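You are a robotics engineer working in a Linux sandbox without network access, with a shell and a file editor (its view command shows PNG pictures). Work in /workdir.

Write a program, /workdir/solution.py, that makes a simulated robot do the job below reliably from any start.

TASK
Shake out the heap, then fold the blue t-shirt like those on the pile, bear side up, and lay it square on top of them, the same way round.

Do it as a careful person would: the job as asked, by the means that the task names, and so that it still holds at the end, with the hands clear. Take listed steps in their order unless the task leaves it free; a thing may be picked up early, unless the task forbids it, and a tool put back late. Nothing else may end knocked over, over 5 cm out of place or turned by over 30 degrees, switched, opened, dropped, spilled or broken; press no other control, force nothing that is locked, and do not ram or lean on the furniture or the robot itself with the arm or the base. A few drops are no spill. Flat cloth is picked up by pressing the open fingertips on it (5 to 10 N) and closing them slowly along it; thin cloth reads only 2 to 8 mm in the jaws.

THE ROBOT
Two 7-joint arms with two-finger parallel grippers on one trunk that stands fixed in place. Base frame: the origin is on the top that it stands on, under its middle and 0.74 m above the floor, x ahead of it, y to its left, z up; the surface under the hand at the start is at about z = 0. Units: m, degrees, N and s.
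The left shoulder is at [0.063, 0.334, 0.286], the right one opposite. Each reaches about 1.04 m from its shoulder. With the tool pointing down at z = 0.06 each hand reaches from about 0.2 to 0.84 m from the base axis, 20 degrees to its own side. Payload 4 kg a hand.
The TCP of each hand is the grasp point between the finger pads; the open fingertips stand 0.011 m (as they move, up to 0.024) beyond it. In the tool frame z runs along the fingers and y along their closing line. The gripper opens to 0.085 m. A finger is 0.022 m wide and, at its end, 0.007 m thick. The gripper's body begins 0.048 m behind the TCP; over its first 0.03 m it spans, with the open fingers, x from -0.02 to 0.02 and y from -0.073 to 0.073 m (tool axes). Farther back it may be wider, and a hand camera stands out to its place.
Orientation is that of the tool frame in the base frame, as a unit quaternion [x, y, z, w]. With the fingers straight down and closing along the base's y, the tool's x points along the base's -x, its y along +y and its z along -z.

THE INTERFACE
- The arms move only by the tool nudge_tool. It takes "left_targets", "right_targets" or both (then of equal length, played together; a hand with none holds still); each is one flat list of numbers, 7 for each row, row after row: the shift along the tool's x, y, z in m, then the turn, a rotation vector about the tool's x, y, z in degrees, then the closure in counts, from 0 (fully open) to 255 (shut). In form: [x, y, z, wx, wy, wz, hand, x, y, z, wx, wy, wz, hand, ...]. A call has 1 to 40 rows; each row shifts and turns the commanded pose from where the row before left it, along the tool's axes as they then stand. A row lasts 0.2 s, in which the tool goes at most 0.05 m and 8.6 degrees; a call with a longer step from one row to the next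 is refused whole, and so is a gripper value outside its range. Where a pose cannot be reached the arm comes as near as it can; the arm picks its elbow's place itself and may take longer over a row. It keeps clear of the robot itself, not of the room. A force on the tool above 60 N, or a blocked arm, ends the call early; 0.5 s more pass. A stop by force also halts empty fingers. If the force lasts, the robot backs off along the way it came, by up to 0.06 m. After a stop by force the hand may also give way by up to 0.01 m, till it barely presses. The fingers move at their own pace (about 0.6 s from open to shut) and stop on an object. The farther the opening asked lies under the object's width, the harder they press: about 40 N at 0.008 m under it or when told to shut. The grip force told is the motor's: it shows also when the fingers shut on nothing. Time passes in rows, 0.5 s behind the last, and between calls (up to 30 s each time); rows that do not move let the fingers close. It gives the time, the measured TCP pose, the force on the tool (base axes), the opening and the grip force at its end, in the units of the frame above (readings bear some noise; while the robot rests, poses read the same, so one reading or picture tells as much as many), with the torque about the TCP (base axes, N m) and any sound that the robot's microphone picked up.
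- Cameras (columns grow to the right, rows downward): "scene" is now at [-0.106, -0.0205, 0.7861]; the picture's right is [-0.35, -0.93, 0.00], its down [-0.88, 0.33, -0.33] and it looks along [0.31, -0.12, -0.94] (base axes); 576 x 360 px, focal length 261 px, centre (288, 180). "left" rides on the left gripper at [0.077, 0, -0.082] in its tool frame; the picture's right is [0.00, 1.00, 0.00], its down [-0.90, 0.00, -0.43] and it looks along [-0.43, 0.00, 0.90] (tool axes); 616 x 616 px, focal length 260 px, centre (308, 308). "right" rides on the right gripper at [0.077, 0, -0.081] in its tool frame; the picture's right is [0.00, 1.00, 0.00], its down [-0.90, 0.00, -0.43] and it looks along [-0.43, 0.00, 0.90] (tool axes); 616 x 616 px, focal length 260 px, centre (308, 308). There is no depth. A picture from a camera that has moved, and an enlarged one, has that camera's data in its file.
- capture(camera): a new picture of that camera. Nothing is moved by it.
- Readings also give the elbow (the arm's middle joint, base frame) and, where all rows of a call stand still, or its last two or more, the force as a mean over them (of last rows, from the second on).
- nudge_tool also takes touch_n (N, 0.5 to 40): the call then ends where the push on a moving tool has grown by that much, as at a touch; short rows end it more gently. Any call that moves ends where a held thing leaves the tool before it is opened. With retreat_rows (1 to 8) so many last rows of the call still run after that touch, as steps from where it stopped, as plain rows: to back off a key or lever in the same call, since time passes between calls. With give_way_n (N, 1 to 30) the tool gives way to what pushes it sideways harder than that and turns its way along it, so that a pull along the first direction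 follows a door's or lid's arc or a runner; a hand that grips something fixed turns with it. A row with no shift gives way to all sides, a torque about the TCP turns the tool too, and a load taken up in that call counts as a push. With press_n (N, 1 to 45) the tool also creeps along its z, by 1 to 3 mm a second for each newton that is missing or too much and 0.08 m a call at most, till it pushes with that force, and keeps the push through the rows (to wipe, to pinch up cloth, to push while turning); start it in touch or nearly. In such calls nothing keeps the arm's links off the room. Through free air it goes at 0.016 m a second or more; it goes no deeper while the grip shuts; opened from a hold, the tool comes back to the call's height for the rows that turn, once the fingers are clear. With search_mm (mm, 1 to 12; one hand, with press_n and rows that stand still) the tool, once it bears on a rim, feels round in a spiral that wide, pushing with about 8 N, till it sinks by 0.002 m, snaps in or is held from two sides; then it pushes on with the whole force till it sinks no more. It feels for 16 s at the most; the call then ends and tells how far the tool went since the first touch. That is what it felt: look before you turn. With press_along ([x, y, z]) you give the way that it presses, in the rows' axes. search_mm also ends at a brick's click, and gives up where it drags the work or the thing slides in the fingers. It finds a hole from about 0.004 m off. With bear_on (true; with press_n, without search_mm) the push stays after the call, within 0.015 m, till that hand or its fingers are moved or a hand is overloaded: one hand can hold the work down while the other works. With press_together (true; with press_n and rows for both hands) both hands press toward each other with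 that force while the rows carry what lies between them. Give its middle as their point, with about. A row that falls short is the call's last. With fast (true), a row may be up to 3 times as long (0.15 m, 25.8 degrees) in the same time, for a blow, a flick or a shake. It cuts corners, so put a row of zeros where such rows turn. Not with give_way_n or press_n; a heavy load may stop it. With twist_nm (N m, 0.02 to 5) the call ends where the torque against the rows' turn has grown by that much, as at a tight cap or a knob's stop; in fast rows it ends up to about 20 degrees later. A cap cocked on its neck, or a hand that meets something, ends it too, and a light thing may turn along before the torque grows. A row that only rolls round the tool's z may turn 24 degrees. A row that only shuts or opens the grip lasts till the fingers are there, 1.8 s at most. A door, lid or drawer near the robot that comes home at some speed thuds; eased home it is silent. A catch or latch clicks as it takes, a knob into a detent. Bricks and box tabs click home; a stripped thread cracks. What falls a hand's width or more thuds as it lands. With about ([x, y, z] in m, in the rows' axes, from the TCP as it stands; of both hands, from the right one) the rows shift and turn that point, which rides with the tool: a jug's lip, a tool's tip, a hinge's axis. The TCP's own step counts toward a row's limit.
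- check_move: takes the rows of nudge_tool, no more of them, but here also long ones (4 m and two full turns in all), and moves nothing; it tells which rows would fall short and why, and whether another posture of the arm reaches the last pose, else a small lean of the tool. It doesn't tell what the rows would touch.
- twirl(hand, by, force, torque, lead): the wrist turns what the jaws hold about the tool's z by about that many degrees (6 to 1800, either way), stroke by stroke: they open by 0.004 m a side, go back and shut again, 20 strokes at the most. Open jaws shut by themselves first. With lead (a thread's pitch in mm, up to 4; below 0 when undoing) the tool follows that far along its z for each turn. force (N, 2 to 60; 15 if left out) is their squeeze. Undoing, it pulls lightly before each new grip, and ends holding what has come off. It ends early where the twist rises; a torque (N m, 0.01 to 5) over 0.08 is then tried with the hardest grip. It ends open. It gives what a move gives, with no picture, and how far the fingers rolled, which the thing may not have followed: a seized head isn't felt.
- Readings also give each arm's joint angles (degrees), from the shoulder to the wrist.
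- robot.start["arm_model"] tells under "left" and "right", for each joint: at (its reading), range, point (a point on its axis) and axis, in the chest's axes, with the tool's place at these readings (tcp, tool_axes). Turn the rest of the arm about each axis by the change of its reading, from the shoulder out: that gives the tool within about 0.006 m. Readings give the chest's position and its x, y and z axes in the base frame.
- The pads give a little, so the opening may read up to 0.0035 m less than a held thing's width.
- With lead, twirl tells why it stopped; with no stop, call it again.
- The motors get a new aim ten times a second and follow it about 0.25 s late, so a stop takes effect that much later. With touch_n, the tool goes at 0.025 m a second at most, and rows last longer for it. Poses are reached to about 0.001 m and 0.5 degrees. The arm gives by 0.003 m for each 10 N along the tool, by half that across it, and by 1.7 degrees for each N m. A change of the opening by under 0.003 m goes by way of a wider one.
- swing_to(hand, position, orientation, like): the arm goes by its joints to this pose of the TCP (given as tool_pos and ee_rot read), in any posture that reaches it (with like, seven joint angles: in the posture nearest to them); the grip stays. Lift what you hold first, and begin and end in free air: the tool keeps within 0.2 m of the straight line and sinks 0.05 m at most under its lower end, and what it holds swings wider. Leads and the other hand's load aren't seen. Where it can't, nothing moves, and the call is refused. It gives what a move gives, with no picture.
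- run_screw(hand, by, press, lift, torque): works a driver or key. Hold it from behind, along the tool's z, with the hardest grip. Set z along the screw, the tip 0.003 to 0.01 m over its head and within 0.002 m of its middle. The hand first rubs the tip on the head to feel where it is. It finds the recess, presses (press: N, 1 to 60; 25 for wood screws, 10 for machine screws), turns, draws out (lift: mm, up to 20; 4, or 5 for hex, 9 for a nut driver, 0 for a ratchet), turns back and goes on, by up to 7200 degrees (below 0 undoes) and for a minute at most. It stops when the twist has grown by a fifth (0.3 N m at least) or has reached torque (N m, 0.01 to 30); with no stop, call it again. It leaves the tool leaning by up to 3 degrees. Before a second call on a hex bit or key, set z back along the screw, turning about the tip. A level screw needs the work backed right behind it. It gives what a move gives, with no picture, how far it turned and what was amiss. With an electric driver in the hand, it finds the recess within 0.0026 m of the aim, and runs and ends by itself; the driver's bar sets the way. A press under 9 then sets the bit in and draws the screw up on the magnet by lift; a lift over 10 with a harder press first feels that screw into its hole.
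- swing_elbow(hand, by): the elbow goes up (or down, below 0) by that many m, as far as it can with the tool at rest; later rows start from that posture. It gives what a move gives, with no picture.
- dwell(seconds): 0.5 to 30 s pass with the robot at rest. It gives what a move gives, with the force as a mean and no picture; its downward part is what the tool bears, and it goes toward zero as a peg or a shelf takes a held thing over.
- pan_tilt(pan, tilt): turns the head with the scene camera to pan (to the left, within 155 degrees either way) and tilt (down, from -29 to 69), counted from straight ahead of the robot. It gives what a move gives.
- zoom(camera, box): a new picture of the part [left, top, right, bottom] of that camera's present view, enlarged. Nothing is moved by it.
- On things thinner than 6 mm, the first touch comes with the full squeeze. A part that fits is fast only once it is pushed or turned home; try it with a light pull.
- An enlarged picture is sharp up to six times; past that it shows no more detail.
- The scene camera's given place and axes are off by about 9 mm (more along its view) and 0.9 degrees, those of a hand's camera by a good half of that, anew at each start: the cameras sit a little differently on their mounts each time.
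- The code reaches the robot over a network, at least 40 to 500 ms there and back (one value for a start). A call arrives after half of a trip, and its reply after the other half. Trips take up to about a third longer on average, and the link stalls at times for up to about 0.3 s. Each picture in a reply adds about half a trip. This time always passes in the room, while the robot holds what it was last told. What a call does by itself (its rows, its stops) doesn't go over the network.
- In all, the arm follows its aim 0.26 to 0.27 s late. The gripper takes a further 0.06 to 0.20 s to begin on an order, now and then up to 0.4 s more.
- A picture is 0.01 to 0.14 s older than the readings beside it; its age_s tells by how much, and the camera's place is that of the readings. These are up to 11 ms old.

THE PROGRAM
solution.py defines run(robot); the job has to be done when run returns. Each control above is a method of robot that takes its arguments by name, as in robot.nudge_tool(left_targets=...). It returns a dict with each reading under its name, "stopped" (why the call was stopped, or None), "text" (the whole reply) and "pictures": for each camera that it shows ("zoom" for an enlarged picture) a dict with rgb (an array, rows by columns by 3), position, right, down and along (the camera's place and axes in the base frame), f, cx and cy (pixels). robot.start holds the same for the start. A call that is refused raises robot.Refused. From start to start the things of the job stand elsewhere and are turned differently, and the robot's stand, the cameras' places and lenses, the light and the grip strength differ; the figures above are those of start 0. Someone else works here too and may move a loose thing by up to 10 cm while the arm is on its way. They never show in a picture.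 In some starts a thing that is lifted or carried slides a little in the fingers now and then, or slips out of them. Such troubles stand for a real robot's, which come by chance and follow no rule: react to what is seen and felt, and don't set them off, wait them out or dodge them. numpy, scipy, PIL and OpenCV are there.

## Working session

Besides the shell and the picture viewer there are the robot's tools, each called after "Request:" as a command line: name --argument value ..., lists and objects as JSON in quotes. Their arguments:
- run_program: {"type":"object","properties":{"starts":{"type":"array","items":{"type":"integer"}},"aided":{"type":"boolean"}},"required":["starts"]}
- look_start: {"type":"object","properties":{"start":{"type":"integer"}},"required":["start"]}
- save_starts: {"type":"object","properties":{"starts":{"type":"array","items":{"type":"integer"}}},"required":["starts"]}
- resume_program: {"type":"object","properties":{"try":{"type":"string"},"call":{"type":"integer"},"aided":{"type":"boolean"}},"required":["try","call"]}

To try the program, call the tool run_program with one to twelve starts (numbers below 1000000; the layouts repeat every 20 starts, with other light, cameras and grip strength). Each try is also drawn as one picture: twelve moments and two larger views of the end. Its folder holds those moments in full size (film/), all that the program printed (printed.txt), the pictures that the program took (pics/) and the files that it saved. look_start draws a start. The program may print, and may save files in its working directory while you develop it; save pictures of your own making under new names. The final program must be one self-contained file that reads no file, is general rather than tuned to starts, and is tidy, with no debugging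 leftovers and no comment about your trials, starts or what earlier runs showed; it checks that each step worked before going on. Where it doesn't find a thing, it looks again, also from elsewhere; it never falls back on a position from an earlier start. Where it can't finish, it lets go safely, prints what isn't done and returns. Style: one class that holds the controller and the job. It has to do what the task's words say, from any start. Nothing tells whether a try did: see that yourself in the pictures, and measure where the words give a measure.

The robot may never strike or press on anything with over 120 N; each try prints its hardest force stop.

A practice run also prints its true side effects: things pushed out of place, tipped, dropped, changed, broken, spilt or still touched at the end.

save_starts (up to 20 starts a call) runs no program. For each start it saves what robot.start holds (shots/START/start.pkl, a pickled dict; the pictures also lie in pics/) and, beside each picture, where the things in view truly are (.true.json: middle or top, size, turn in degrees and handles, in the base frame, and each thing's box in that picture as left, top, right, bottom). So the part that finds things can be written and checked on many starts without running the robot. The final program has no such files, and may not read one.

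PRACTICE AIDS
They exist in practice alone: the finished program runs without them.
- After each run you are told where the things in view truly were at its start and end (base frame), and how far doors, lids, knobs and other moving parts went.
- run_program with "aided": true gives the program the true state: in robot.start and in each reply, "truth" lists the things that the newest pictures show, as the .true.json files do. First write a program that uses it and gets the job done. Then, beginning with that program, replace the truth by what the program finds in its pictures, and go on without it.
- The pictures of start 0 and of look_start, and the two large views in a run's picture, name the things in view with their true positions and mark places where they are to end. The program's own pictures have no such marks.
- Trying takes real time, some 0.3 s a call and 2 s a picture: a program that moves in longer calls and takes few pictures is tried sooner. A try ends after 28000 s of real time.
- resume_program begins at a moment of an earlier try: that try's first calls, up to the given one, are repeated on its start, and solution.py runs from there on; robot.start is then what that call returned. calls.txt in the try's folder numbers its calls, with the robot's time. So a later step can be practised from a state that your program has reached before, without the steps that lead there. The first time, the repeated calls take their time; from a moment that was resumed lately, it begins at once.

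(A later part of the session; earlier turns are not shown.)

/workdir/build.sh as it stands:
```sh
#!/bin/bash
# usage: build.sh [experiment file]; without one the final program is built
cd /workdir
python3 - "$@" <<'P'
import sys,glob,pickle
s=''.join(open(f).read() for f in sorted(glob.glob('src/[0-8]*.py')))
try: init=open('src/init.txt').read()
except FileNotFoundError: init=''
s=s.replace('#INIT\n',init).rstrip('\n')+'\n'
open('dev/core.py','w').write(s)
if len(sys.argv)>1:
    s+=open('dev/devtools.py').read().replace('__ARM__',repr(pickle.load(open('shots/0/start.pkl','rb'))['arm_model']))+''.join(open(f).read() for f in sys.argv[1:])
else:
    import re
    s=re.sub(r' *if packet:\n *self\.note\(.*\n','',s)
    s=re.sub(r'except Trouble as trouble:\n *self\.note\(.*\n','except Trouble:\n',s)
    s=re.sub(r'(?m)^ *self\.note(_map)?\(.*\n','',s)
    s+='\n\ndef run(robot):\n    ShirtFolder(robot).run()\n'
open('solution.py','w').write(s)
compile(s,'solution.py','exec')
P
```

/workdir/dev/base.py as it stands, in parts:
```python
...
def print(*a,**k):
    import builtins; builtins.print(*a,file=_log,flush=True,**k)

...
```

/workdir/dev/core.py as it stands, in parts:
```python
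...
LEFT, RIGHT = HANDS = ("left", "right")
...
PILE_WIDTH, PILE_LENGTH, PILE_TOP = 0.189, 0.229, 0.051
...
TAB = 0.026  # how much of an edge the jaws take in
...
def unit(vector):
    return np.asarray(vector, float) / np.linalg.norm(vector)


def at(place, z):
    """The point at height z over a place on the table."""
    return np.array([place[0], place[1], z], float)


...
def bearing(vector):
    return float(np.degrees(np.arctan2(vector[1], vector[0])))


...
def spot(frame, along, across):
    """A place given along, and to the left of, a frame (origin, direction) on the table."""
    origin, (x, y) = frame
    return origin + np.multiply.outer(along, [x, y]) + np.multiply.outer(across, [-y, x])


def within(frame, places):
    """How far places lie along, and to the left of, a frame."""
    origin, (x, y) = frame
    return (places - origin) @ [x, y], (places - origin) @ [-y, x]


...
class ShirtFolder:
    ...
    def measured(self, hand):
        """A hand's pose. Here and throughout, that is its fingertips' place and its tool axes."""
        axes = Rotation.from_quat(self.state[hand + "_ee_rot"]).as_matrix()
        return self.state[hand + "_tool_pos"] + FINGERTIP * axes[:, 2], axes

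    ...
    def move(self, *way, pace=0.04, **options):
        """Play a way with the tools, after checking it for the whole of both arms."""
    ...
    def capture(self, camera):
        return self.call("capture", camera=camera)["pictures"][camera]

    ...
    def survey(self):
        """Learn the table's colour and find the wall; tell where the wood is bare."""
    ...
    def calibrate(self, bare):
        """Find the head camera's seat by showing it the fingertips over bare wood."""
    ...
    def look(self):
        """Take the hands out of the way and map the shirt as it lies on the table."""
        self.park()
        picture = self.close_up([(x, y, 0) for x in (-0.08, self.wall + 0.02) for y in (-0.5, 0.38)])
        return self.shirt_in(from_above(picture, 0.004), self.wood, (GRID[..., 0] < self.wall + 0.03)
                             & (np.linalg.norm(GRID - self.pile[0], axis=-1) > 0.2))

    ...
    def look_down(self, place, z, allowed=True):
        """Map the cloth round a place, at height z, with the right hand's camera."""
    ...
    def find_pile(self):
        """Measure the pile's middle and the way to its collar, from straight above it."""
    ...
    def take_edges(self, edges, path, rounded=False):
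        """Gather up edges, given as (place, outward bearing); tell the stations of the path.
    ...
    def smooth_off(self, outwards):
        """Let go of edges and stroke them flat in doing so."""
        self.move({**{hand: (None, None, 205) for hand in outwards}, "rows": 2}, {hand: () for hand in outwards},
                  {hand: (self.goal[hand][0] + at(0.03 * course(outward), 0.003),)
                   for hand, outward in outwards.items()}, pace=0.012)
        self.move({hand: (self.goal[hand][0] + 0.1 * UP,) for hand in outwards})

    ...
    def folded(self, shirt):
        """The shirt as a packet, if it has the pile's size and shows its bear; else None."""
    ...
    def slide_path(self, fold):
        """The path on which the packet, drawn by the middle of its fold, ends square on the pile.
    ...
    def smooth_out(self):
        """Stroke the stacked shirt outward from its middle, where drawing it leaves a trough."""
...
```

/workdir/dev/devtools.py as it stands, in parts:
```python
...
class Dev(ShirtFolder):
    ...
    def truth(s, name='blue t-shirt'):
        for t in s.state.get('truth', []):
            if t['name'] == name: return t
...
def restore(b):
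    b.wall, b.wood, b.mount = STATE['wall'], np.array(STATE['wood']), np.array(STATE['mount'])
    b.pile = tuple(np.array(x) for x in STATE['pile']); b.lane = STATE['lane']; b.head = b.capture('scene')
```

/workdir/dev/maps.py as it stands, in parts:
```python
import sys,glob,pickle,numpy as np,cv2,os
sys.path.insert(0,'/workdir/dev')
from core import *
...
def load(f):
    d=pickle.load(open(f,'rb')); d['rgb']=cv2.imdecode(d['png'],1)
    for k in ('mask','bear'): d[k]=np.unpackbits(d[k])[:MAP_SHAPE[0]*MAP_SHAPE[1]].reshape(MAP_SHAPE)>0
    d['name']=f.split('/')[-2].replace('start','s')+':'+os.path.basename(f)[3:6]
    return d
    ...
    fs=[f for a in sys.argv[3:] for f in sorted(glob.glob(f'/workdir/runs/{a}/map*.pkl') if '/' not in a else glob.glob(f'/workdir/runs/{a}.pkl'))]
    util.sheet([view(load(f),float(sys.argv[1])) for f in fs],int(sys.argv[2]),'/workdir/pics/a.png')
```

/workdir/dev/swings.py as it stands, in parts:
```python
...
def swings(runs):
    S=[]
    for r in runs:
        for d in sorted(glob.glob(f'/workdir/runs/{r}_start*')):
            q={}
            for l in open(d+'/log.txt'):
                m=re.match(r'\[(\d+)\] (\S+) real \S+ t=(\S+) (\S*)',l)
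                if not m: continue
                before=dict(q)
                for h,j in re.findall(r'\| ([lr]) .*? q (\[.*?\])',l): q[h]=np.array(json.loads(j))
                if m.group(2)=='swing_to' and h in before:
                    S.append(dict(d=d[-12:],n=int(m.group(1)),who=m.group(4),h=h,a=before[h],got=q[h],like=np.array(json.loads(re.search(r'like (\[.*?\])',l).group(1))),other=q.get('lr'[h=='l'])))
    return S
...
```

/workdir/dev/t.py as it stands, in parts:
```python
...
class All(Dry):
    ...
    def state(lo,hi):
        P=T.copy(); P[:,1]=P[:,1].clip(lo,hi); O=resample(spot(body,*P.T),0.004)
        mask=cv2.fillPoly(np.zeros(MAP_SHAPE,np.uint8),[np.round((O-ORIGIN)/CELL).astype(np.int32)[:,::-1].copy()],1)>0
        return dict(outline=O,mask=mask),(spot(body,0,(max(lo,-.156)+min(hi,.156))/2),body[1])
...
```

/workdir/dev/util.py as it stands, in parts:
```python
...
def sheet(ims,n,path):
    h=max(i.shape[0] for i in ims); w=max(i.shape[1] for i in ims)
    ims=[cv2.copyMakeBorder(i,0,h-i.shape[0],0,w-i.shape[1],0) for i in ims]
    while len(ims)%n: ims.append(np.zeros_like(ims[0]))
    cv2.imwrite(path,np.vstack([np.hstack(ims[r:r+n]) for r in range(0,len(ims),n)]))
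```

```bash
cd /workdir && cat runs/025_start204/pics/076_right.json; echo; cat dev/util.py | head -40; cat > dev/m6.py <<'E'
# last right-hand picture of each try, mapped from above: m6.py RUN...
import sys,json; sys.path.insert(0,'/workdir/dev')
from maps import *
ims=[]
for d in [d for r in sys.argv[1:] for d in sorted(glob.glob(f'/workdir/runs/{r}_start*'))]:
    f=sorted(glob.glob(d+'/pics/*_right.png'),key=lambda f:int(os.path.basename(f).split('_')[0]))[-1]
    im=cv2.imread(f)[110:470,128:488]; im=cv2.resize(im,(470,470),interpolation=cv2.INTER_CUBIC)[::-1,::-1].copy()
    cv2.putText(im,d[-12:],(2,464),0,0.5,(255,255,255),1); ims.append(im)
util.sheet(ims,4,'/workdir/pics/a.png')
E
python3 dev/m6.py 025
```

```text
{"position": [0.1072, -0.6292, 0.387], "right": [0.8701, 0.4929, -0.0011], "down": [0.4926, -0.8697, -0.0314], "along": [-0.0164, 0.0267, -0.9995], "f": 259.6, "cx": 308.0, "cy": 308.0, "age_s": 0.132}
import numpy as np, cv2, json, pickle
def project(p, P):
    d=np.asarray(P,float)-np.asarray(p['position'])
    z=d@np.asarray(p['along'])
    return np.stack([p['cx']+p['f']*(d@np.asarray(p['right']))/z, p['cy']+p['f']*(d@np.asarray(p['down']))/z],-1), z
def back(p,uv,z=0):
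    uv=np.asarray(uv,float)
    r=((uv[...,0:1]-p['cx'])/p['f'])*np.asarray(p['right'])+((uv[...,1:2]-p['cy'])/p['f'])*np.asarray(p['down'])+np.asarray(p['along'])
    return np.asarray(p['position'])+r*((z-p['position'][2])/r[...,2:3])
def top(p,z=0,x0=-0.4,x1=0.9,y0=-0.9,y1=0.7,res=0.003,grid=True):
    xs=np.arange(x1,x0,-res); ys=np.arange(y1,y0,-res)
    X,Y=np.meshgrid(xs,ys,indexing='ij')
    uv,d=project(p,np.stack([X,Y,X*0+z],-1))
    uv[d<=0]=-10
    im=cv2.remap(p['rgb'],(uv[...,0]-.5).astype('f4'),(uv[...,1]-.5).astype('f4'),cv2.INTER_LINEAR)[...,::-1].copy()
    if grid:
        for x in np.arange(np.ceil(x0*10),x1*10)/10:
            r=int((x1-x)/res); cv2.putText(im,'%.1f'%x,(0,r+4),0,0.35,(0,255,255),1)
            for y in np.arange(np.ceil(y0*10),y1*10)/10:
                c=int((y1-y)/res); cv2.circle(im,(c,r),1,(0,0,255),-1)
        for y in np.arange(np.ceil(y0*10),y1*10)/10:
            c=int((y1-y)/res); cv2.putText(im,'%.1f'%y,(c-12,10),0,0.3,(0,255,255),1)
    return im
def load(path):
    p=json.load(open(path.replace('.png','.json')))
    p['rgb']=cv2.imread(path)[...,::-1].copy()
    for k in ('position','right','down','along'): p[k]=np.array(p[k])
    return p
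def sheet(ims,n,path):
    h=max(i.shape[0] for i in ims); w=max(i.shape[1] for i in ims)
    ims=[cv2.copyMakeBorder(i,0,h-i.shape[0],0,w-i.shape[1],0) for i in ims]
    while len(ims)%n: ims.append(np.zeros_like(ims[0]))
    cv2.imwrite(path,np.vstack([np.hstack(ims[r:r+n]) for r in range(0,len(ims),n)]))
```

View /workdir/pics/a.png

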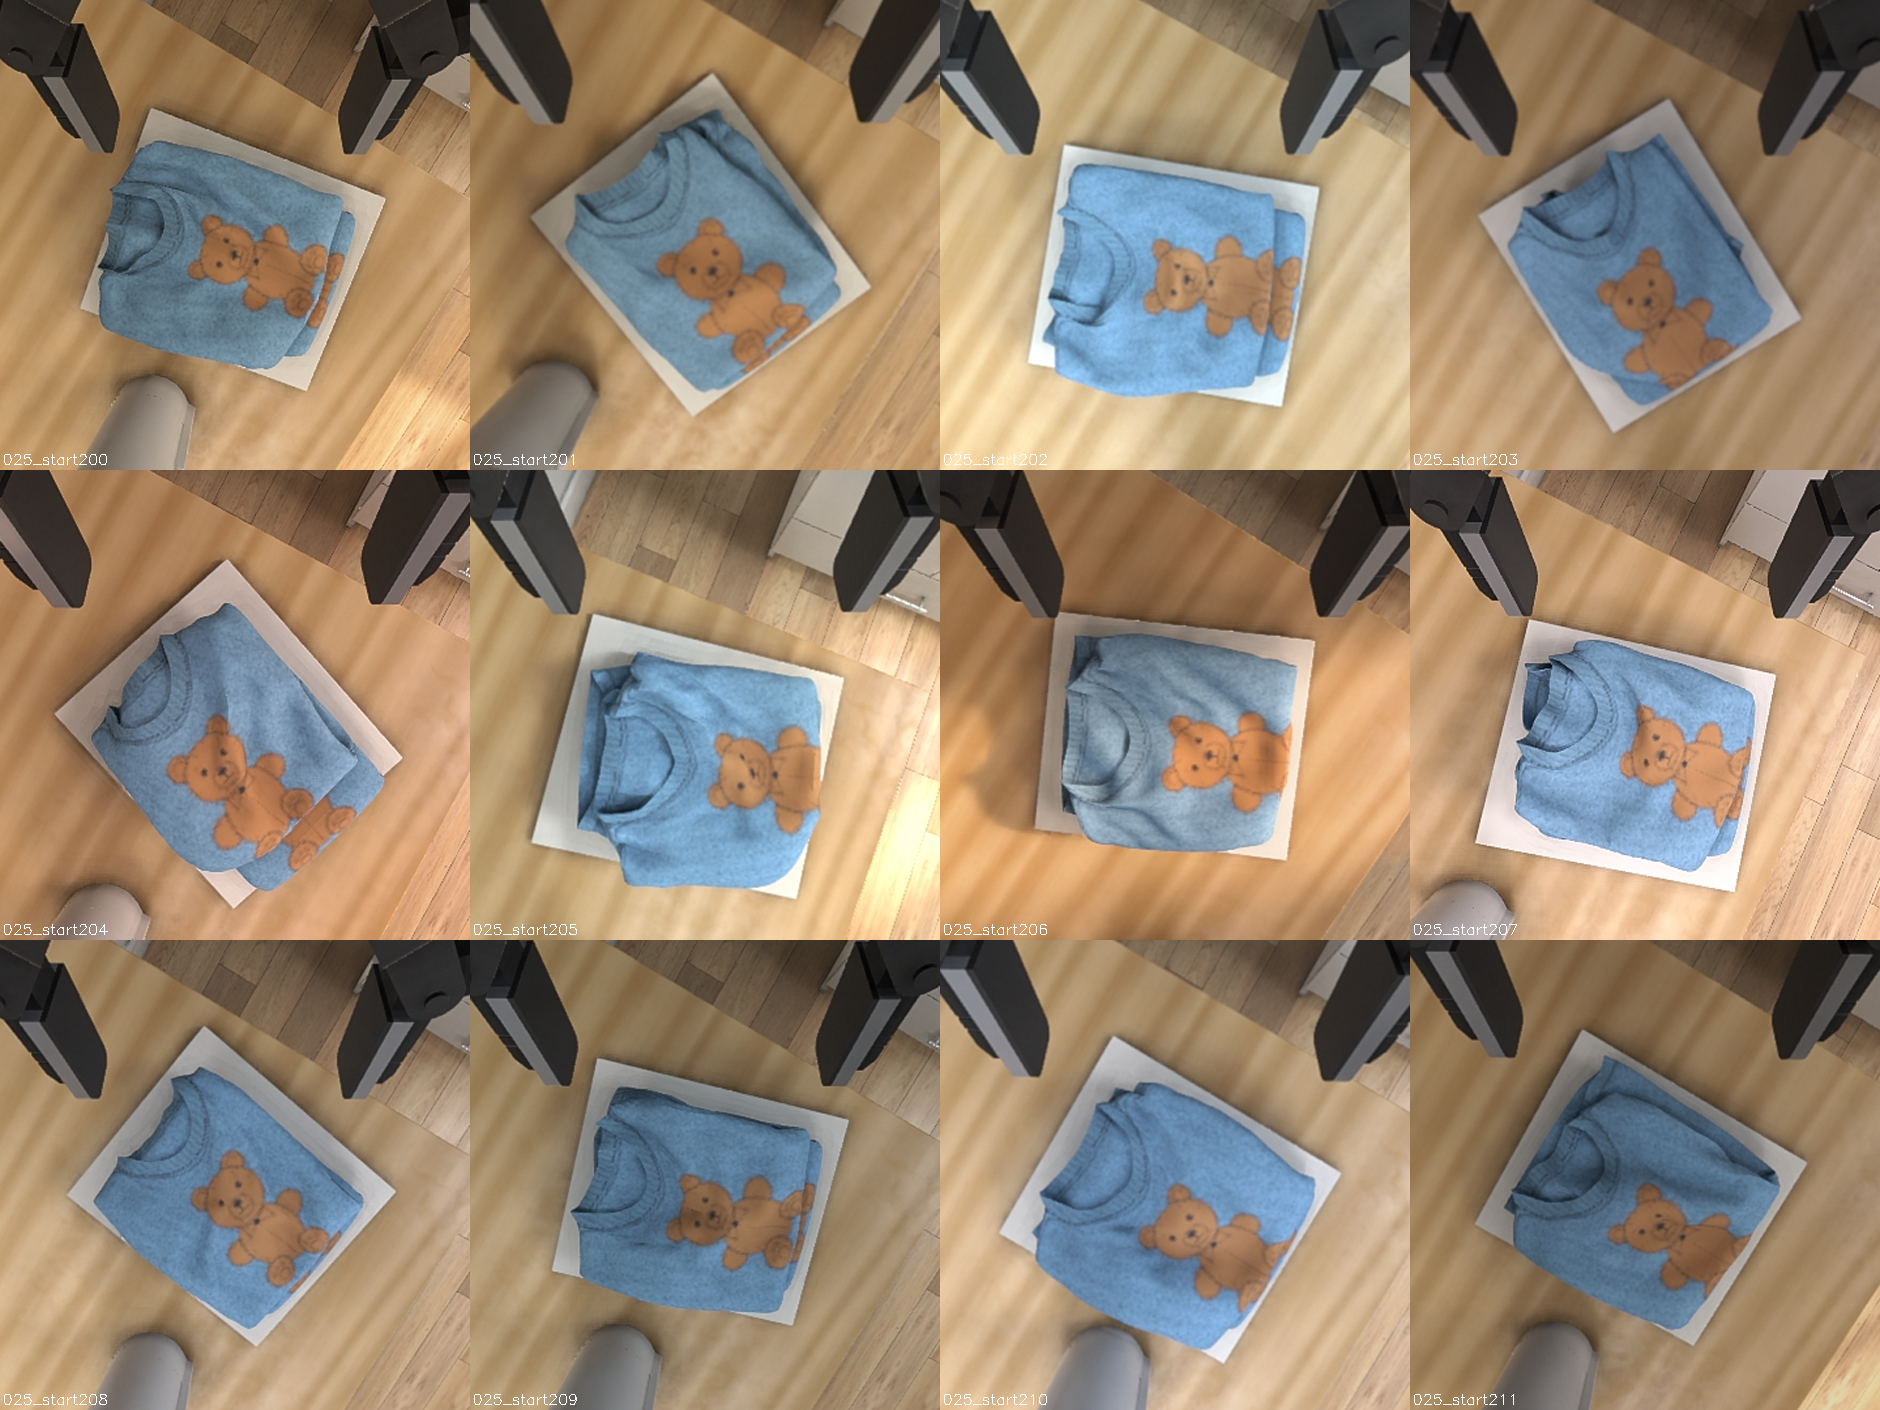

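View /workdir/runs/025_start204/film.png

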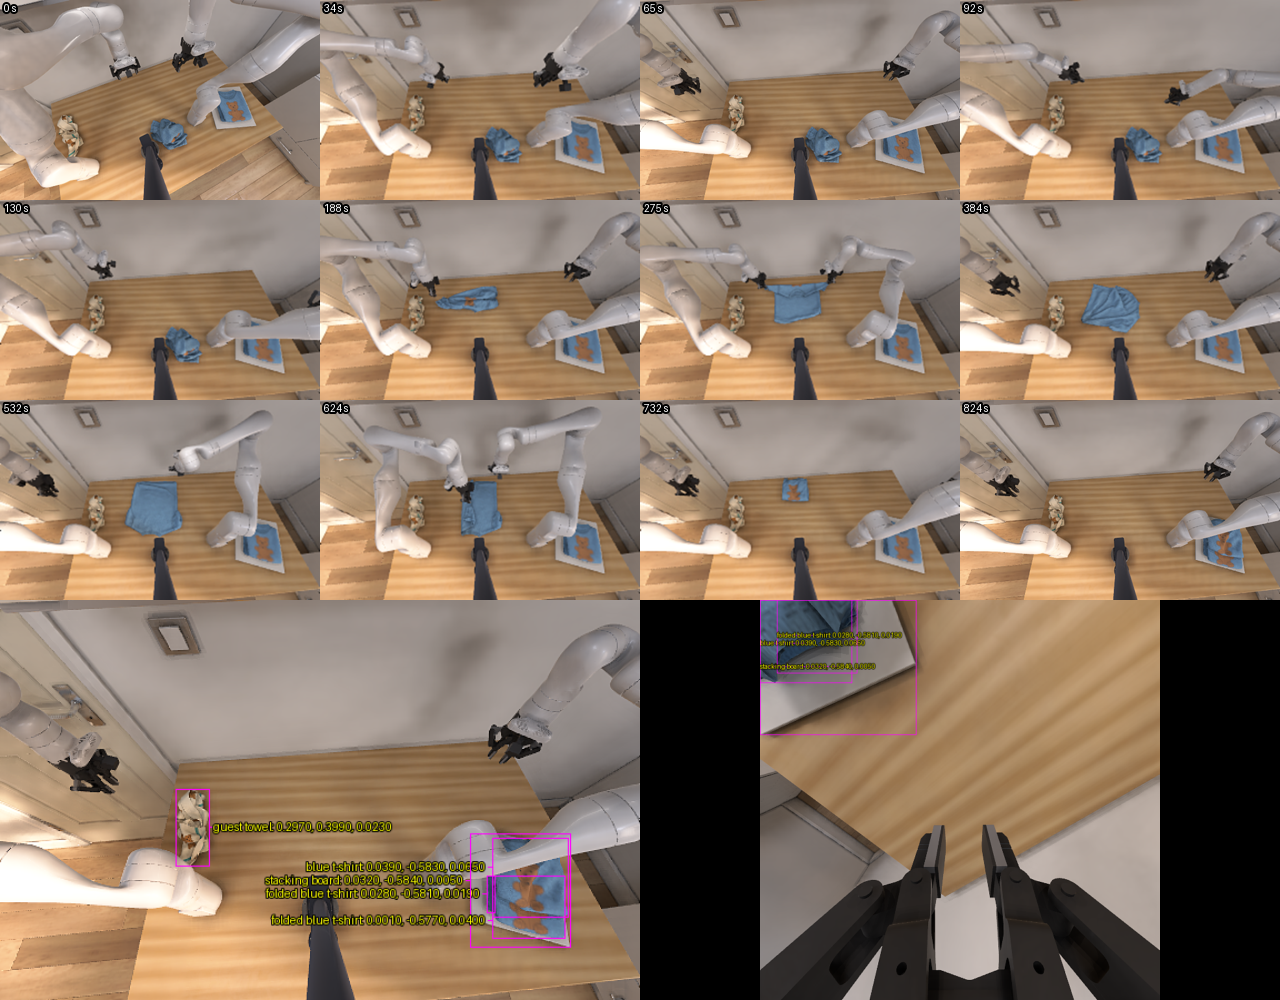

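```bash
cd /workdir && python3 - <<'E'
import glob
for d in sorted(glob.glob('runs/025_start*')):
    L=[l.split() for l in open(d+'/calls.txt')]
    print(d[-3:],[round(float(L[i-1][1])-float(L[i-2][1]),1) for i,l in enumerate(L) if l[3]=='dwell'], sum(l[3]=='zoom' for l in L))
L=[l.split() for l in open('runs/025_start204/calls.txt')]
print(' '.join(f"{l[0]}:{l[3][0]}{float(l[1])-float(p[1]):.1f}" for p,l in zip(L,L[1:])))
E
```

```text
200 [2.2, 2.4, 2.2, 2.3, 2.2] 22
201 [2.4, 2.3, 2.3] 22
202 [3.1, 2.4, 2.4, 2.4] 20
203 [2.4, 2.3, 2.3] 19
204 [2.5, 2.6, 2.6, 2.6, 2.4] 22
205 [2.4, 2.4, 2.3] 18
206 [2.5, 3.3, 3.2] 18
207 [2.4, 2.3, 2.3, 3.1, 3.1, 2.3, 2.3, 2.4, 2.3, 2.3] 38
208 [2.5, 2.5, 2.6, 2.7, 2.4, 2.6] 24
209 [2.4, 2.6, 2.5, 2.4, 3.2] 23
210 [2.2, 2.2, 2.2, 2.2, 2.2, 2.4, 2.2, 2.2] 30
211 [2.3, 2.3, 2.4] 18
2:c0.4 3:n2.1 4:s1.6 5:s1.4 6:s4.1 7:s2.8 8:s1.5 9:s2.8 10:s2.9 11:s2.5 12:s2.9 13:s3.0 14:s2.0 15:s2.7 16:s2.7 17:s1.6 18:s1.9 19:s3.1 20:s2.6 21:s2.7 22:s1.3 23:s1.4 24:s3.6 25:s1.3 26:s2.9 27:s1.6 28:s2.6 29:s1.4 30:c0.4 31:s2.7 32:s4.4 33:s1.3 34:n2.3 35:z0.4 36:n1.7 37:s3.1 38:s1.2 39:n2.4 40:z0.4 41:n1.7 42:s2.4 43:n2.4 44:z0.4 45:n1.7 46:s2.3 47:s1.3 48:n2.3 49:z0.4 50:n1.7 51:s2.3 52:n2.2 53:z0.5 54:n1.6 55:c0.4 56:s5.0 57:s3.2 58:n2.6 59:c0.3 60:n1.7 61:s1.7 62:n2.3 63:c0.5 64:n1.8 65:s2.2 66:s3.0 67:s3.4 68:s1.3 69:z0.4 70:s3.3 71:s2.9 72:s2.7 73:s1.6 74:n1.6 75:n3.2 76:n5.7 77:n3.1 78:n6.4 79:n7.1 80:s2.7 81:s1.6 82:z0.4 83:s4.3 84:s1.9 85:s1.3 86:s3.4 87:s3.1 88:n1.8 89:n9.1 90:n3.6 91:n2.5 92:d1.4 93:z0.4 94:n5.3 95:n2.5 96:s2.2 97:s2.3 98:s2.8 99:s1.6 100:z0.4 101:s4.6 102:s1.1 103:s2.7 104:s1.3 105:s1.4 106:s2.9 107:s3.0 108:s1.8 109:s1.6 110:n1.9 111:n8.5 112:n4.3 113:n2.6 114:d1.4 115:z0.4 116:n5.6 117:n3.0 118:s2.6 119:s2.8 120:s2.8 121:s1.6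 122:z0.3 123:s4.6 124:s2.7 125:s1.7 126:s1.3 127:s2.6 128:s2.7 129:s2.0 130:s1.3 131:n1.7 132:n8.4 133:n2.1 134:n3.1 135:n3.9 136:n2.6 137:d1.3 138:z0.4 139:n8.9 140:n3.2 141:s2.9 142:s2.5 143:s2.8 144:s1.4 145:s1.9 146:s4.3 147:s3.2 148:s2.6 149:s1.9 150:s3.2 151:s1.8 152:s2.5 153:s1.5 154:s2.8 155:s2.7 156:s2.5 157:z0.4 158:s6.3 159:s6.4 160:s2.7 161:s1.3 162:s2.3 163:s3.6 164:s2.9 165:s3.2 166:s1.4 167:n2.0 168:n3.9 169:n5.4 170:n2.6 171:d1.4 172:z0.4 173:n6.4 174:n2.8 175:s3.0 176:s2.0 177:s2.8 178:s2.5 179:s3.0 180:s2.1 181:z0.4 182:s5.5 183:s4.1 184:s3.5 185:s2.8 186:s1.3 187:s4.4 188:s3.5 189:s1.3 190:s2.9 191:s1.8 192:s2.7 193:n1.8 194:n9.1 195:n4.8 196:n2.4 197:d1.4 198:z0.4 199:n6.8 200:n7.3 201:s2.3 202:s2.7 203:s2.3 204:s2.2 205:s2.2 206:s3.0 207:s2.1 208:s2.8 209:s1.1 210:z0.4 211:z0.8 212:s5.7 213:s4.7 214:s1.2 215:s3.1 216:s1.8 217:s3.7 218:s3.2 219:s2.6 220:s1.3 221:n1.9 222:n2.5 223:n3.7 224:n7.2 225:n1.7 226:s2.3 227:s2.8 228:s2.2 229:s2.5 230:s2.7 231:s2.8 232:s1.2 233:z0.4 234:s4.3 235:s2.6 236:s1.7 237:s1.3 238:s2.4 239:s3.6 240:s2.7 241:s3.9 242:s1.7 243:s1.3 244:n1.9 245:n2.5 246:n3.6 247:n7.1 248:n2.3 249:s2.8 250:s1.5 251:s2.7 252:s2.1 253:s2.9 254:s3.5 255:s2.5 256:z0.4 257:s4.2 258:s2.7 259:s2.5 260:s3.4 261:s2.6 262:s1.3 263:n1.7 264:n2.5 265:n5.9 266:n7.1 267:n1.6 268:s2.1 269:s1.9 270:s3.2 271:s2.1 272:s1.8 273:s3.3 274:s1.3 275:s2.3 276:s2.9 277:s2.3 278:z0.4 279:s3.4 280:s2.8 281:s2.2 282:n2.4 283:c0.4 284:n1.9 285:s2.7 286:s2.7 287:s2.5 288:z0.4 289:s4.1 290:s1.6 291:s2.7 292:s1.7 293:s1.3 294:n1.8 295:n2.6 296:n8.9 297:n4.5 298:n2.9 299:n1.5 300:s2.1 301:s3.3 302:n1.7 303:n4.3 304:n1.2 305:n1.7 306:n4.3 307:n1.3 308:n1.8 309:n4.3 310:n1.3 311:n2.7 312:s2.9 313:s1.2 314:n2.4 315:c0.4 316:n1.8 317:s3.6
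```

```bash
cd /workdir && cat > solution.py <<'E'
def run(robot):
    print(robot.start['text'])
    raise SystemExit('probe only')
E
```

```text
(no output)
```

Request:
resume_program --try "025_start204" --call 156

```text
start 204: the program crashed; ended at 384 s after 0 calls; force stops 0; side effects: none; picture: runs/026_start204/film.png
truly, at the start (base frame, m): blue t-shirt middle [0.041, -0.137, 0.032], its own corners (two of the hem, then the upper outer ends) [[0.046, -0.216, 0.001], [0.036, -0.144, 0.001], [0.139, -0.088, 0.001], [-0.036, -0.192, 0.001]], the middle of its top edge [0.063, -0.053, 0.005], 21% lying open
truly, at the end (base frame, m): blue t-shirt middle [0.31, 0.033, 0.009], its own corners (two of the hem, then the upper outer ends) [[0.212, 0.212, 0.001], [0.507, 0.159, 0.006], [0.471, -0.016, 0.006], [0.187, -0.019, 0.001]], the middle of its top edge [0.271, -0.151, 0.005], 70% lying open; guest towel middle [0.297, 0.399, 0.023], its own corners [[0.422, 0.428, 0.001], [0.309, 0.441, 0.004], [0.151, 0.456, 0.003], [0.284, 0.357, 0.017]], 18% lying open; folded blue t-shirt middle [0.025, -0.587, 0.04], turned -109.0 degrees; folded blue t-shirt middle [0.035, -0.584, 0.019], turned -112.0 degrees; stacking board middle [0.032, -0.584, 0.005], turned -111.0 degrees
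t: 383.5
left_tool_pos: [0.3523, 0.5608, 0.203]
left_ee_rot: [0.942, 0.335, 0.001, 0.0]
left_ft_force: [0.5, -0.3, -0.3]
left_ft_torque: [0.01, 0.01, 0.03]
left_gripper_width: 0.0252
left_finger_force: 0.0
left_joint angles: [-86.7, 60.9, -102.7, 107.6, -121.4, -92.0, 116.0]
left_elbow: [0.063, 0.6944, 0.495]
right_tool_pos: [0.3518, -0.5605, 0.2031]
right_ee_rot: [0.824, -0.567, 0.0, -0.001]
right_ft_force: [-0.5, 0.7, 0.9]
right_ft_torque: [-0.04, -0.02, 0.03]
right_gripper_width: 0.0253
right_finger_force: 0.1
right_joint angles: [-87.3, 59.0, -100.7, 107.4, 57.3, 89.8, -92.1]
right_elbow: [0.0643, -0.6885, 0.5059]
chest position: [-0.0001, 0.0001, 0.2857]
chest axes: [[1.0, -0.0001, 0.0], [0.0001, 1.0, 0.0], [0.0, 0.0, 1.0]]
head pan, tilt: [-4.9, 60.0]
probe only
```

```bash
cd /workdir && cat > dev/x30.py <<'E'
def tops(b,tag):
    b.capture('scene')
    T=[t for t in b.state['truth'] if t['name']=='folded blue t-shirt']
    s=b.truth()
    print(tag,np.round(b.measured(RIGHT)[0],3),np.round(within(b.pile,b.measured(RIGHT)[0][:2]),3),b.state['right_ft_force'],[t['middle'] for t in T if t['middle'][2]>0.03],s and s['middle'])
def main(b):
    bare=b.survey(); b.lane=-0.05; b.calibrate(bare); b.find_pile()
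    print('STATE=',dict(wall=b.wall,wood=b.wood.tolist(),mount=b.mount.tolist(),pile=[x.tolist() for x in b.pile],lane=b.lane))
    packet = b.folded(b.look())
    frame = packet["middle"], packet["frame"][1]
    along, across = within(frame, packet["outline"])
    fold = spot(frame, along[np.abs(across) < 0.015].min() + 0.002, 0), frame[1]
    way = b.take_edges({RIGHT: (fold[0], bearing(-fold[1]))}, b.slide_path(fold), rounded=True)
    b.move(*way[:13], pace=0.025); tops(b,13)
    for k in range(13,len(way)):
        b.move(way[k], pace=0.025); tops(b,k+1)
    b.smooth_off({RIGHT: bearing(-b.pile[1])}); tops(b,'off')
    b.smooth_out(); tops(b,'out')
E
python3 -c "
import json;print([t for t in json.load(open('/workdir/shots/0/pics/000_scene.true.json'))][:3])" ; ./build.sh dev/x30.py
```

```text
['time_s', 'things']
```

```bash
cd /workdir && python3 -c "
import json;[print(t) for t in json.load(open('/workdir/shots/0/pics/000_scene.true.json'))['things']]" | cut -c1-400
```

```text
{'name': 'blue t-shirt', 'centre': [0.109, -0.093, 0.032], 'corners': [[-0.008, -0.141, 0.008], [0.065, -0.191, 0.002], [0.209, -0.022, 0.004], [0.16, 0.008, 0.004]], 'top_z': 0.111, 'own_corners': [[0.105, -0.014, 0.001], [0.114, -0.086, 0.001], [0.011, -0.142, 0.001], [0.186, -0.038, 0.001]], 'lies_open': 0.2, 'neck': [0.087, -0.177, 0.005], 'box': [252, 162, 324, 223]}
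{'name': 'folded blue t-shirt', 'centre': [0.07, -0.556, 0.04], 'size': [0.189, 0.229, 0.021], 'yaw': -79.0, 'tilt': 0, 'foot_top_z': [0.03, 0.051], 'box': [406, 124, 474, 188]}
{'name': 'folded blue t-shirt', 'centre': [0.081, -0.544, 0.019], 'size': [0.189, 0.229, 0.021], 'yaw': -82.0, 'tilt': 0, 'foot_top_z': [0.007, 0.031], 'box': [402, 156, 432, 189]}
{'name': 'stacking board', 'centre': [0.075, -0.55, 0.005], 'size': [0.25, 0.29, 0.009], 'yaw': -81.0, 'tilt': 0, 'foot_top_z': [0.0, 0.009], 'box': [366, 133, 484, 209]}
```

```bash
cd /workdir && sed -i "s/\[t\['middle'\] for t in T if t\['middle'\]\[2\]>0.03\],s and s\['middle'\]/[(t['centre'],t['tilt']) for t in T if t['centre'][2]>0.03],s and s['centre']/" dev/x30.py && ./build.sh dev/x30.py && grep -n centre dev/x30.py | cut -c1-80
```

```text
5:    print(tag,np.round(b.measured(RIGHT)[0],3),np.round(within(b.pile,b.measur
```

Request:
resume_program --try "025_start204" --call 288 --aided true

```text
start 204: the program ran to its end; ended at 902 s after 79 calls; force stops 2, the hardest at 60 N; side effects: none; picture: runs/027_start204/film.png
truly, at the start (base frame, m): blue t-shirt middle [0.041, -0.137, 0.032], its own corners (two of the hem, then the upper outer ends) [[0.046, -0.216, 0.001], [0.036, -0.144, 0.001], [0.139, -0.088, 0.001], [-0.036, -0.192, 0.001]], the middle of its top edge [0.063, -0.053, 0.005], 21% lying open
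truly, at the end (base frame, m): blue t-shirt middle [0.035, -0.588, 0.065], its own corners (two of the hem, then the upper outer ends) [[0.123, -0.573, 0.047], [0.088, -0.654, 0.063], [0.026, -0.64, 0.072], [0.042, -0.525, 0.051]], the middle of its top edge [0.135, -0.596, 0.063], 25% lying open; folded blue t-shirt middle [-0.001, -0.574, 0.04], turned -110.0 degrees; folded blue t-shirt middle [0.026, -0.58, 0.019], turned -112.0 degrees; stacking board middle [0.032, -0.584, 0.005], turned -111.0 degrees; guest towel middle [0.297, 0.399, 0.023], its own corners [[0.422, 0.428, 0.001], [0.309, 0.441, 0.004], [0.151, 0.456, 0.003], [0.284, 0.357, 0.017]], 18% lying open
STATE= {'wall': 0.584, 'wood': [-0.5238072872161865, 0.030841469764709473], 'mount': [-0.0043889669005158245, 0.005431215545683743, -0.0034525459438853575, -0.0054864471317307255, -0.010640308221777648, 0.003310392602382516], 'pile': [[0.02992161363363266, -0.5848742723464966], [0.9480891535557837, -0.31800464919538135]], 'lane': -0.05}
13 [ 0.301 -0.695  0.026] [ 0.292 -0.018] [-0.4, 0.9, 0.1] [([0.025, -0.587, 0.04], 0)] [0.331, -0.622, 0.019]
14 [ 0.272 -0.708  0.026] [ 0.268 -0.039] [-1.1, -0.1, -0.1] [([0.025, -0.587, 0.04], 0)] [0.314, -0.641, 0.019]
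15 [ 0.218 -0.687  0.073] [ 0.211 -0.037] [0.4, -0.7, 0.2] [([0.025, -0.587, 0.04], 0)] [0.276, -0.65, 0.03]
16 [ 0.177 -0.658  0.112] [ 0.163 -0.023] [-0.2, 0.1, -0.1] [([0.025, -0.587, 0.04], 0)] [0.228, -0.651, 0.046]
17 [ 0.144 -0.634  0.111] [ 0.124 -0.011] [-0.7, 0.3, 0.0] [([0.025, -0.587, 0.04], 0)] [0.2, -0.643, 0.046]
18 [ 0.107 -0.617  0.113] [ 0.083 -0.006] [0.6, 0.6, 0.0] [([0.025, -0.587, 0.04], 0)] [0.165, -0.642, 0.049]
19 [ 0.061 -0.599  0.1  ] [ 0.034 -0.004] [1.1, -1.2, -1.1] [([0.02, -0.584, 0.04], 0)] [0.136, -0.629, 0.055]
20 [ 0.011 -0.579  0.082] [-0.02 -0.  ] [1.2, 1.0, 0.2] [([-0.001, -0.574, 0.04], 0)] [0.092, -0.611, 0.063]
21 [-0.049 -0.557  0.074] [-0.083  0.002] [0.6, 0.5, -0.1] [([-0.001, -0.574, 0.04], 0)] [0.033, -0.59, 0.069]
off [-0.078 -0.547  0.176] [-0.114  0.002] [-0.2, 1.0, -1.0] [([-0.001, -0.574, 0.04], 0)] [0.033, -0.589, 0.068]
out [ 0.091 -0.605  0.221] [0.064 0.   ] [-0.3, -1.0, -0.1] [([-0.001, -0.574, 0.04], 0)] [0.035, -0.588, 0.065]
```

```bash
cd /workdir && cat > dev/x31.py <<'E'
STATES={204:{'wall': 0.584, 'wood': [-0.5238072872161865, 0.030841469764709473], 'mount': [-0.0043889669005158245, 0.005431215545683743, -0.0034525459438853575, -0.0054864471317307255, -0.010640308221777648, 0.003310392602382516], 'pile': [[0.02992161363363266, -0.5848742723464966], [0.9480891535557837, -0.31800464919538135]], 'lane': -0.05}}
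def tops(b,tag):
    b.capture('scene')
    T=[t for t in b.state['truth'] if t['name']=='folded blue t-shirt']
    s=b.truth(); w=lambda p:np.round(1000*np.array(within(b.pile,np.array(p[:2])))).astype(int)
    print(tag,'top',[w(t['centre']) for t in T if t['centre'][2]>0.03],'ours',w(s['centre']),'neck',w(s['neck']),'hem',[(w(c),c[2]) for c in s['own_corners'][:2]],s['top_z'],s['lies_open'])
def slide_path(self, fold):
    axle = 0.15
    end, corner = axle - PILE_LENGTH / 2 + 0.006, spot(self.pile, 0.28, 0.012)
    stops = [spot(fold, axle, 0), spot(fold, axle - 0.1, 0),
             np.array([max(corner[0] + 0.07, 0.32), max(corner[1] + 0.1, self.pile[0][1] + 0.05)]),
             corner, spot(self.pile, end, 0.005)]
    track = interpolate.BSpline([0, 0, 0, 1, 2, 3, 3, 3], stops, 2)
    path = []
    for share in np.linspace(0, 3, 22)[1:]:
        ahead = unit(track(share, 1))
        place = track(share) + (axle - TAB) * ahead
        z = np.interp(np.linalg.norm(place - spot(self.pile, end - axle + TAB, 0)), *PROFILE)
        path.append(({RIGHT: at(place, z)}, {RIGHT: bearing(-ahead) - bearing(fold[1])}))
    return path
def main(b):
    global STATE
    if KEY in STATES: STATE=STATES[KEY]; restore(b)
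    else:
        bare=b.survey(); b.lane=-0.05; b.calibrate(bare); b.find_pile()
        print('STATE=',dict(wall=b.wall,wood=np.round(b.wood.astype(float),3).tolist(),mount=b.mount.round(4).tolist(),pile=[x.round(4).tolist() for x in b.pile],lane=b.lane))
    packet = b.folded(b.look())
    frame = packet["middle"], packet["frame"][1]
    along, across = within(frame, packet["outline"])
    fold = spot(frame, along[np.abs(across) < 0.015].min() + 0.002, 0), frame[1]
    way = b.take_edges({RIGHT: (fold[0], bearing(-fold[1]))}, slide_path(b,fold), rounded=True)
    b.move(*way[:14], pace=0.025); tops(b,'before')
    b.move(*way[14:], pace=0.025)
    b.smooth_off({RIGHT: bearing(-b.pile[1])}); tops(b,'off')
    b.smooth_out(); tops(b,'out')
    b.look_down(b.pile[0], PILE_TOP + 0.02)
E
echo 'KEY=204; PROFILE=[0, 0.06, 0.12, 0.26, 0.34], [0.072, 0.11, 0.14, 0.11, 0.025]' > /tmp/v.py; ./build.sh /tmp/v.py dev/x31.py
```

```text
(no output)
```

Request:
resume_program --try "025_start204" --call 288 --aided true

```text
start 204: the program ran to its end; ended at 826 s after 34 calls; force stops 0; side effects: none; picture: runs/028_start204/film.png
truly, at the start (base frame, m): blue t-shirt middle [0.041, -0.137, 0.032], its own corners (two of the hem, then the upper outer ends) [[0.046, -0.216, 0.001], [0.036, -0.144, 0.001], [0.139, -0.088, 0.001], [-0.036, -0.192, 0.001]], the middle of its top edge [0.063, -0.053, 0.005], 21% lying open
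truly, at the end (base frame, m): blue t-shirt middle [0.045, -0.588, 0.066], its own corners (two of the hem, then the upper outer ends) [[0.139, -0.573, 0.053], [0.096, -0.65, 0.061], [0.036, -0.638, 0.07], [0.051, -0.555, 0.051]], the middle of its top edge [0.151, -0.588, 0.07], 25% lying open; guest towel middle [0.297, 0.399, 0.023], its own corners [[0.422, 0.428, 0.001], [0.309, 0.441, 0.004], [0.151, 0.456, 0.003], [0.284, 0.357, 0.017]], 18% lying open; folded blue t-shirt middle [0.025, -0.587, 0.04], turned -109.0 degrees; folded blue t-shirt middle [0.035, -0.584, 0.019], turned -112.0 degrees; stacking board middle [0.032, -0.584, 0.005], turned -111.0 degrees
before top [array([-4, -4])] ours [287  47] neck [287 153] hem [(array([254, 134]), 0.009), (array([351, 107]), 0.012)] 0.047 0.25
off top [array([-4, -4])] ours [13 -4] neck [113  13] hem [(array([100,  45]), 0.052), (array([ 81, -41]), 0.066)] 0.103 0.24
out top [array([-4, -4])] ours [15  2] neck [116  36] hem [(array([100,  46]), 0.053), (array([ 83, -41]), 0.061)] 0.091 0.25
```

```bash
cd /workdir; echo 'KEY=204; PROFILE=[0, 0.06, 0.12, 0.17, 0.26, 0.34], [0.072, 0.12, 0.17, 0.16, 0.11, 0.025]' > /tmp/v.py; ./build.sh /tmp/v.py dev/x31.py
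```

```text
(no output)
```

Request:
resume_program --try "025_start204" --call 288 --aided true

```text
start 204: the program ran to its end; ended at 826 s after 34 calls; force stops 0; side effects: none; picture: runs/029_start204/film.png
truly, at the start (base frame, m): blue t-shirt middle [0.041, -0.137, 0.032], its own corners (two of the hem, then the upper outer ends) [[0.046, -0.216, 0.001], [0.036, -0.144, 0.001], [0.139, -0.088, 0.001], [-0.036, -0.192, 0.001]], the middle of its top edge [0.063, -0.053, 0.005], 21% lying open
truly, at the end (base frame, m): blue t-shirt middle [0.039, -0.587, 0.065], its own corners (two of the hem, then the upper outer ends) [[0.158, -0.565, 0.053], [0.092, -0.649, 0.064], [0.03, -0.643, 0.072], [0.036, -0.532, 0.053]], the middle of its top edge [0.141, -0.591, 0.07], 26% lying open; guest towel middle [0.297, 0.399, 0.023], its own corners [[0.422, 0.428, 0.001], [0.309, 0.441, 0.004], [0.151, 0.456, 0.003], [0.284, 0.357, 0.017]], 18% lying open; folded blue t-shirt middle [0.025, -0.587, 0.04], turned -109.0 degrees; folded blue t-shirt middle [0.035, -0.584, 0.019], turned -112.0 degrees; stacking board middle [0.032, -0.584, 0.005], turned -111.0 degrees
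before top [array([-4, -4])] ours [278  43] neck [269 153] hem [(array([236, 129]), 0.01), (array([338, 112]), 0.013)] 0.048 0.25
off top [array([-4, -4])] ours [7 3] neck [106  21] hem [(array([109,  51]), 0.055), (array([ 79, -36]), 0.066)] 0.099 0.25
out top [array([-4, -4])] ours [9 1] neck [107  30] hem [(array([115,  60]), 0.053), (array([ 79, -41]), 0.064)] 0.086 0.26
```

```bash
cd /workdir && sed -i "s|{r}_start\*|{r if \"_\" in r else r+\"_start*\"}|" dev/m6.py && python3 dev/m6.py 025_start204 028 029; python3 - <<'E'
import sys,glob,os; sys.path.insert(0,'/workdir/dev')
import util,cv2
ims=[]
for f in sorted(glob.glob('/workdir/runs/025_start204/pics/*_zoom.png'))[11:]:
    im=cv2.imread(f); s=300/max(im.shape[:2]); im=cv2.resize(im,None,fx=s,fy=s,interpolation=cv2.INTER_AREA); cv2.putText(im,os.path.basename(f)[:3],(2,14),0,0.5,(255,255,255),1); ims.append(im)
util.sheet(ims,6,'/workdir/pics/b.png')
E
```

```text
(no output)
```

View /workdir/pics/a.png

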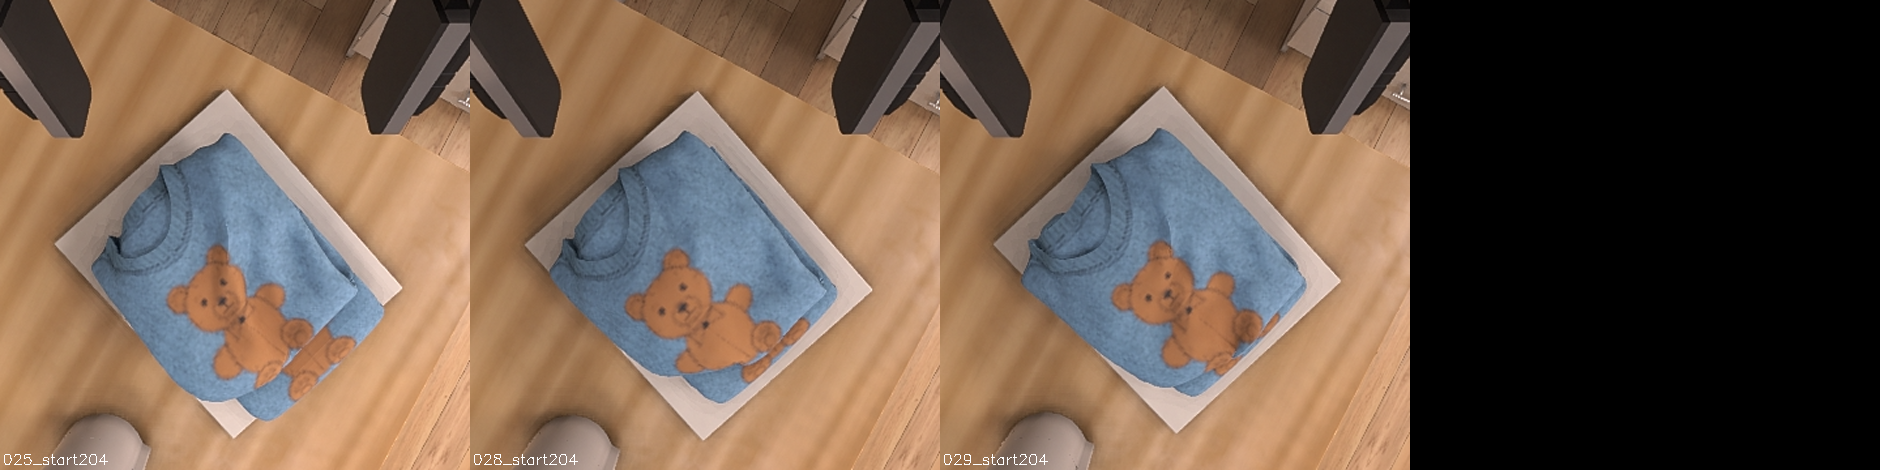

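View /workdir/pics/b.png

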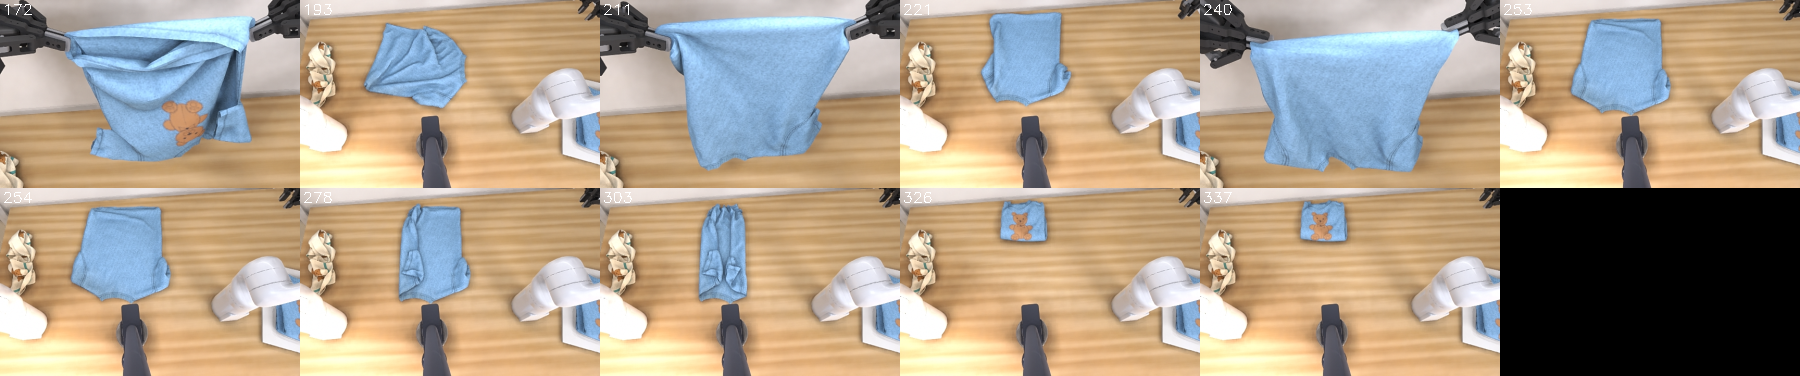

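```bash
cd /workdir && cat > solution.py <<'E'
def run(robot):
    print(robot.start['text'])
    raise SystemExit('probe only')
E
```

```text
(no output)
```

Request:
resume_program --try "025_start204" --call 196

```text
start 204: the program crashed; ended at 507 s after 0 calls; force stops 0; side effects: tee is still touched; picture: runs/030_start204/film.png
truly, at the start (base frame, m): blue t-shirt middle [0.041, -0.137, 0.032], its own corners (two of the hem, then the upper outer ends) [[0.046, -0.216, 0.001], [0.036, -0.144, 0.001], [0.139, -0.088, 0.001], [-0.036, -0.192, 0.001]], the middle of its top edge [0.063, -0.053, 0.005], 21% lying open
truly, at the end (base frame, m): blue t-shirt middle [0.286, 0.016, 0.277], its own corners (two of the hem, then the upper outer ends) [[0.329, 0.124, 0.439], [0.34, -0.154, 0.437], [0.264, -0.156, 0.138], [0.265, 0.152, 0.169]], the middle of its top edge [0.272, 0.052, 0.097], 27% lying open
t: 506.6
left_tool_pos: [0.3493, 0.1423, 0.4421]
left_ee_rot: [0.791, 0.017, -0.097, 0.604]
left_ft_force: [0.5, -2.0, -0.7]
left_ft_torque: [0.07, -0.01, 0.06]
left_gripper_width: 0.0028
left_finger_force: 35.7
left_joint angles: [-50.4, 86.7, -135.3, 111.1, -144.4, -60.1, 103.5]
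left_elbow: [0.31, 0.6634, 0.313]
right_tool_pos: [0.3525, -0.1725, 0.4421]
right_ee_rot: [0.806, -0.014, -0.101, -0.582]
right_ft_force: [-0.4, 2.3, 0.8]
right_ft_torque: [-0.07, -0.02, 0.01]
right_gripper_width: 0.0029
right_finger_force: 23.7
right_joint angles: [-49.3, 88.4, -140.6, 106.9, 36.9, 70.2, -78.8]
right_elbow: [0.3213, -0.6605, 0.2999]
left joints allow a turn about the tool's z of: [100.0, -310.0]
right joints allow a turn about the tool's z of: [190.0, -280.0]
chest position: [-0.0001, 0.0001, 0.2857]
chest axes: [[1.0, 0.0, 0.0], [0.0, 1.0, 0.0], [0.0, 0.0, 1.0]]
head pan, tilt: [-4.9, 60.0]
probe only
```

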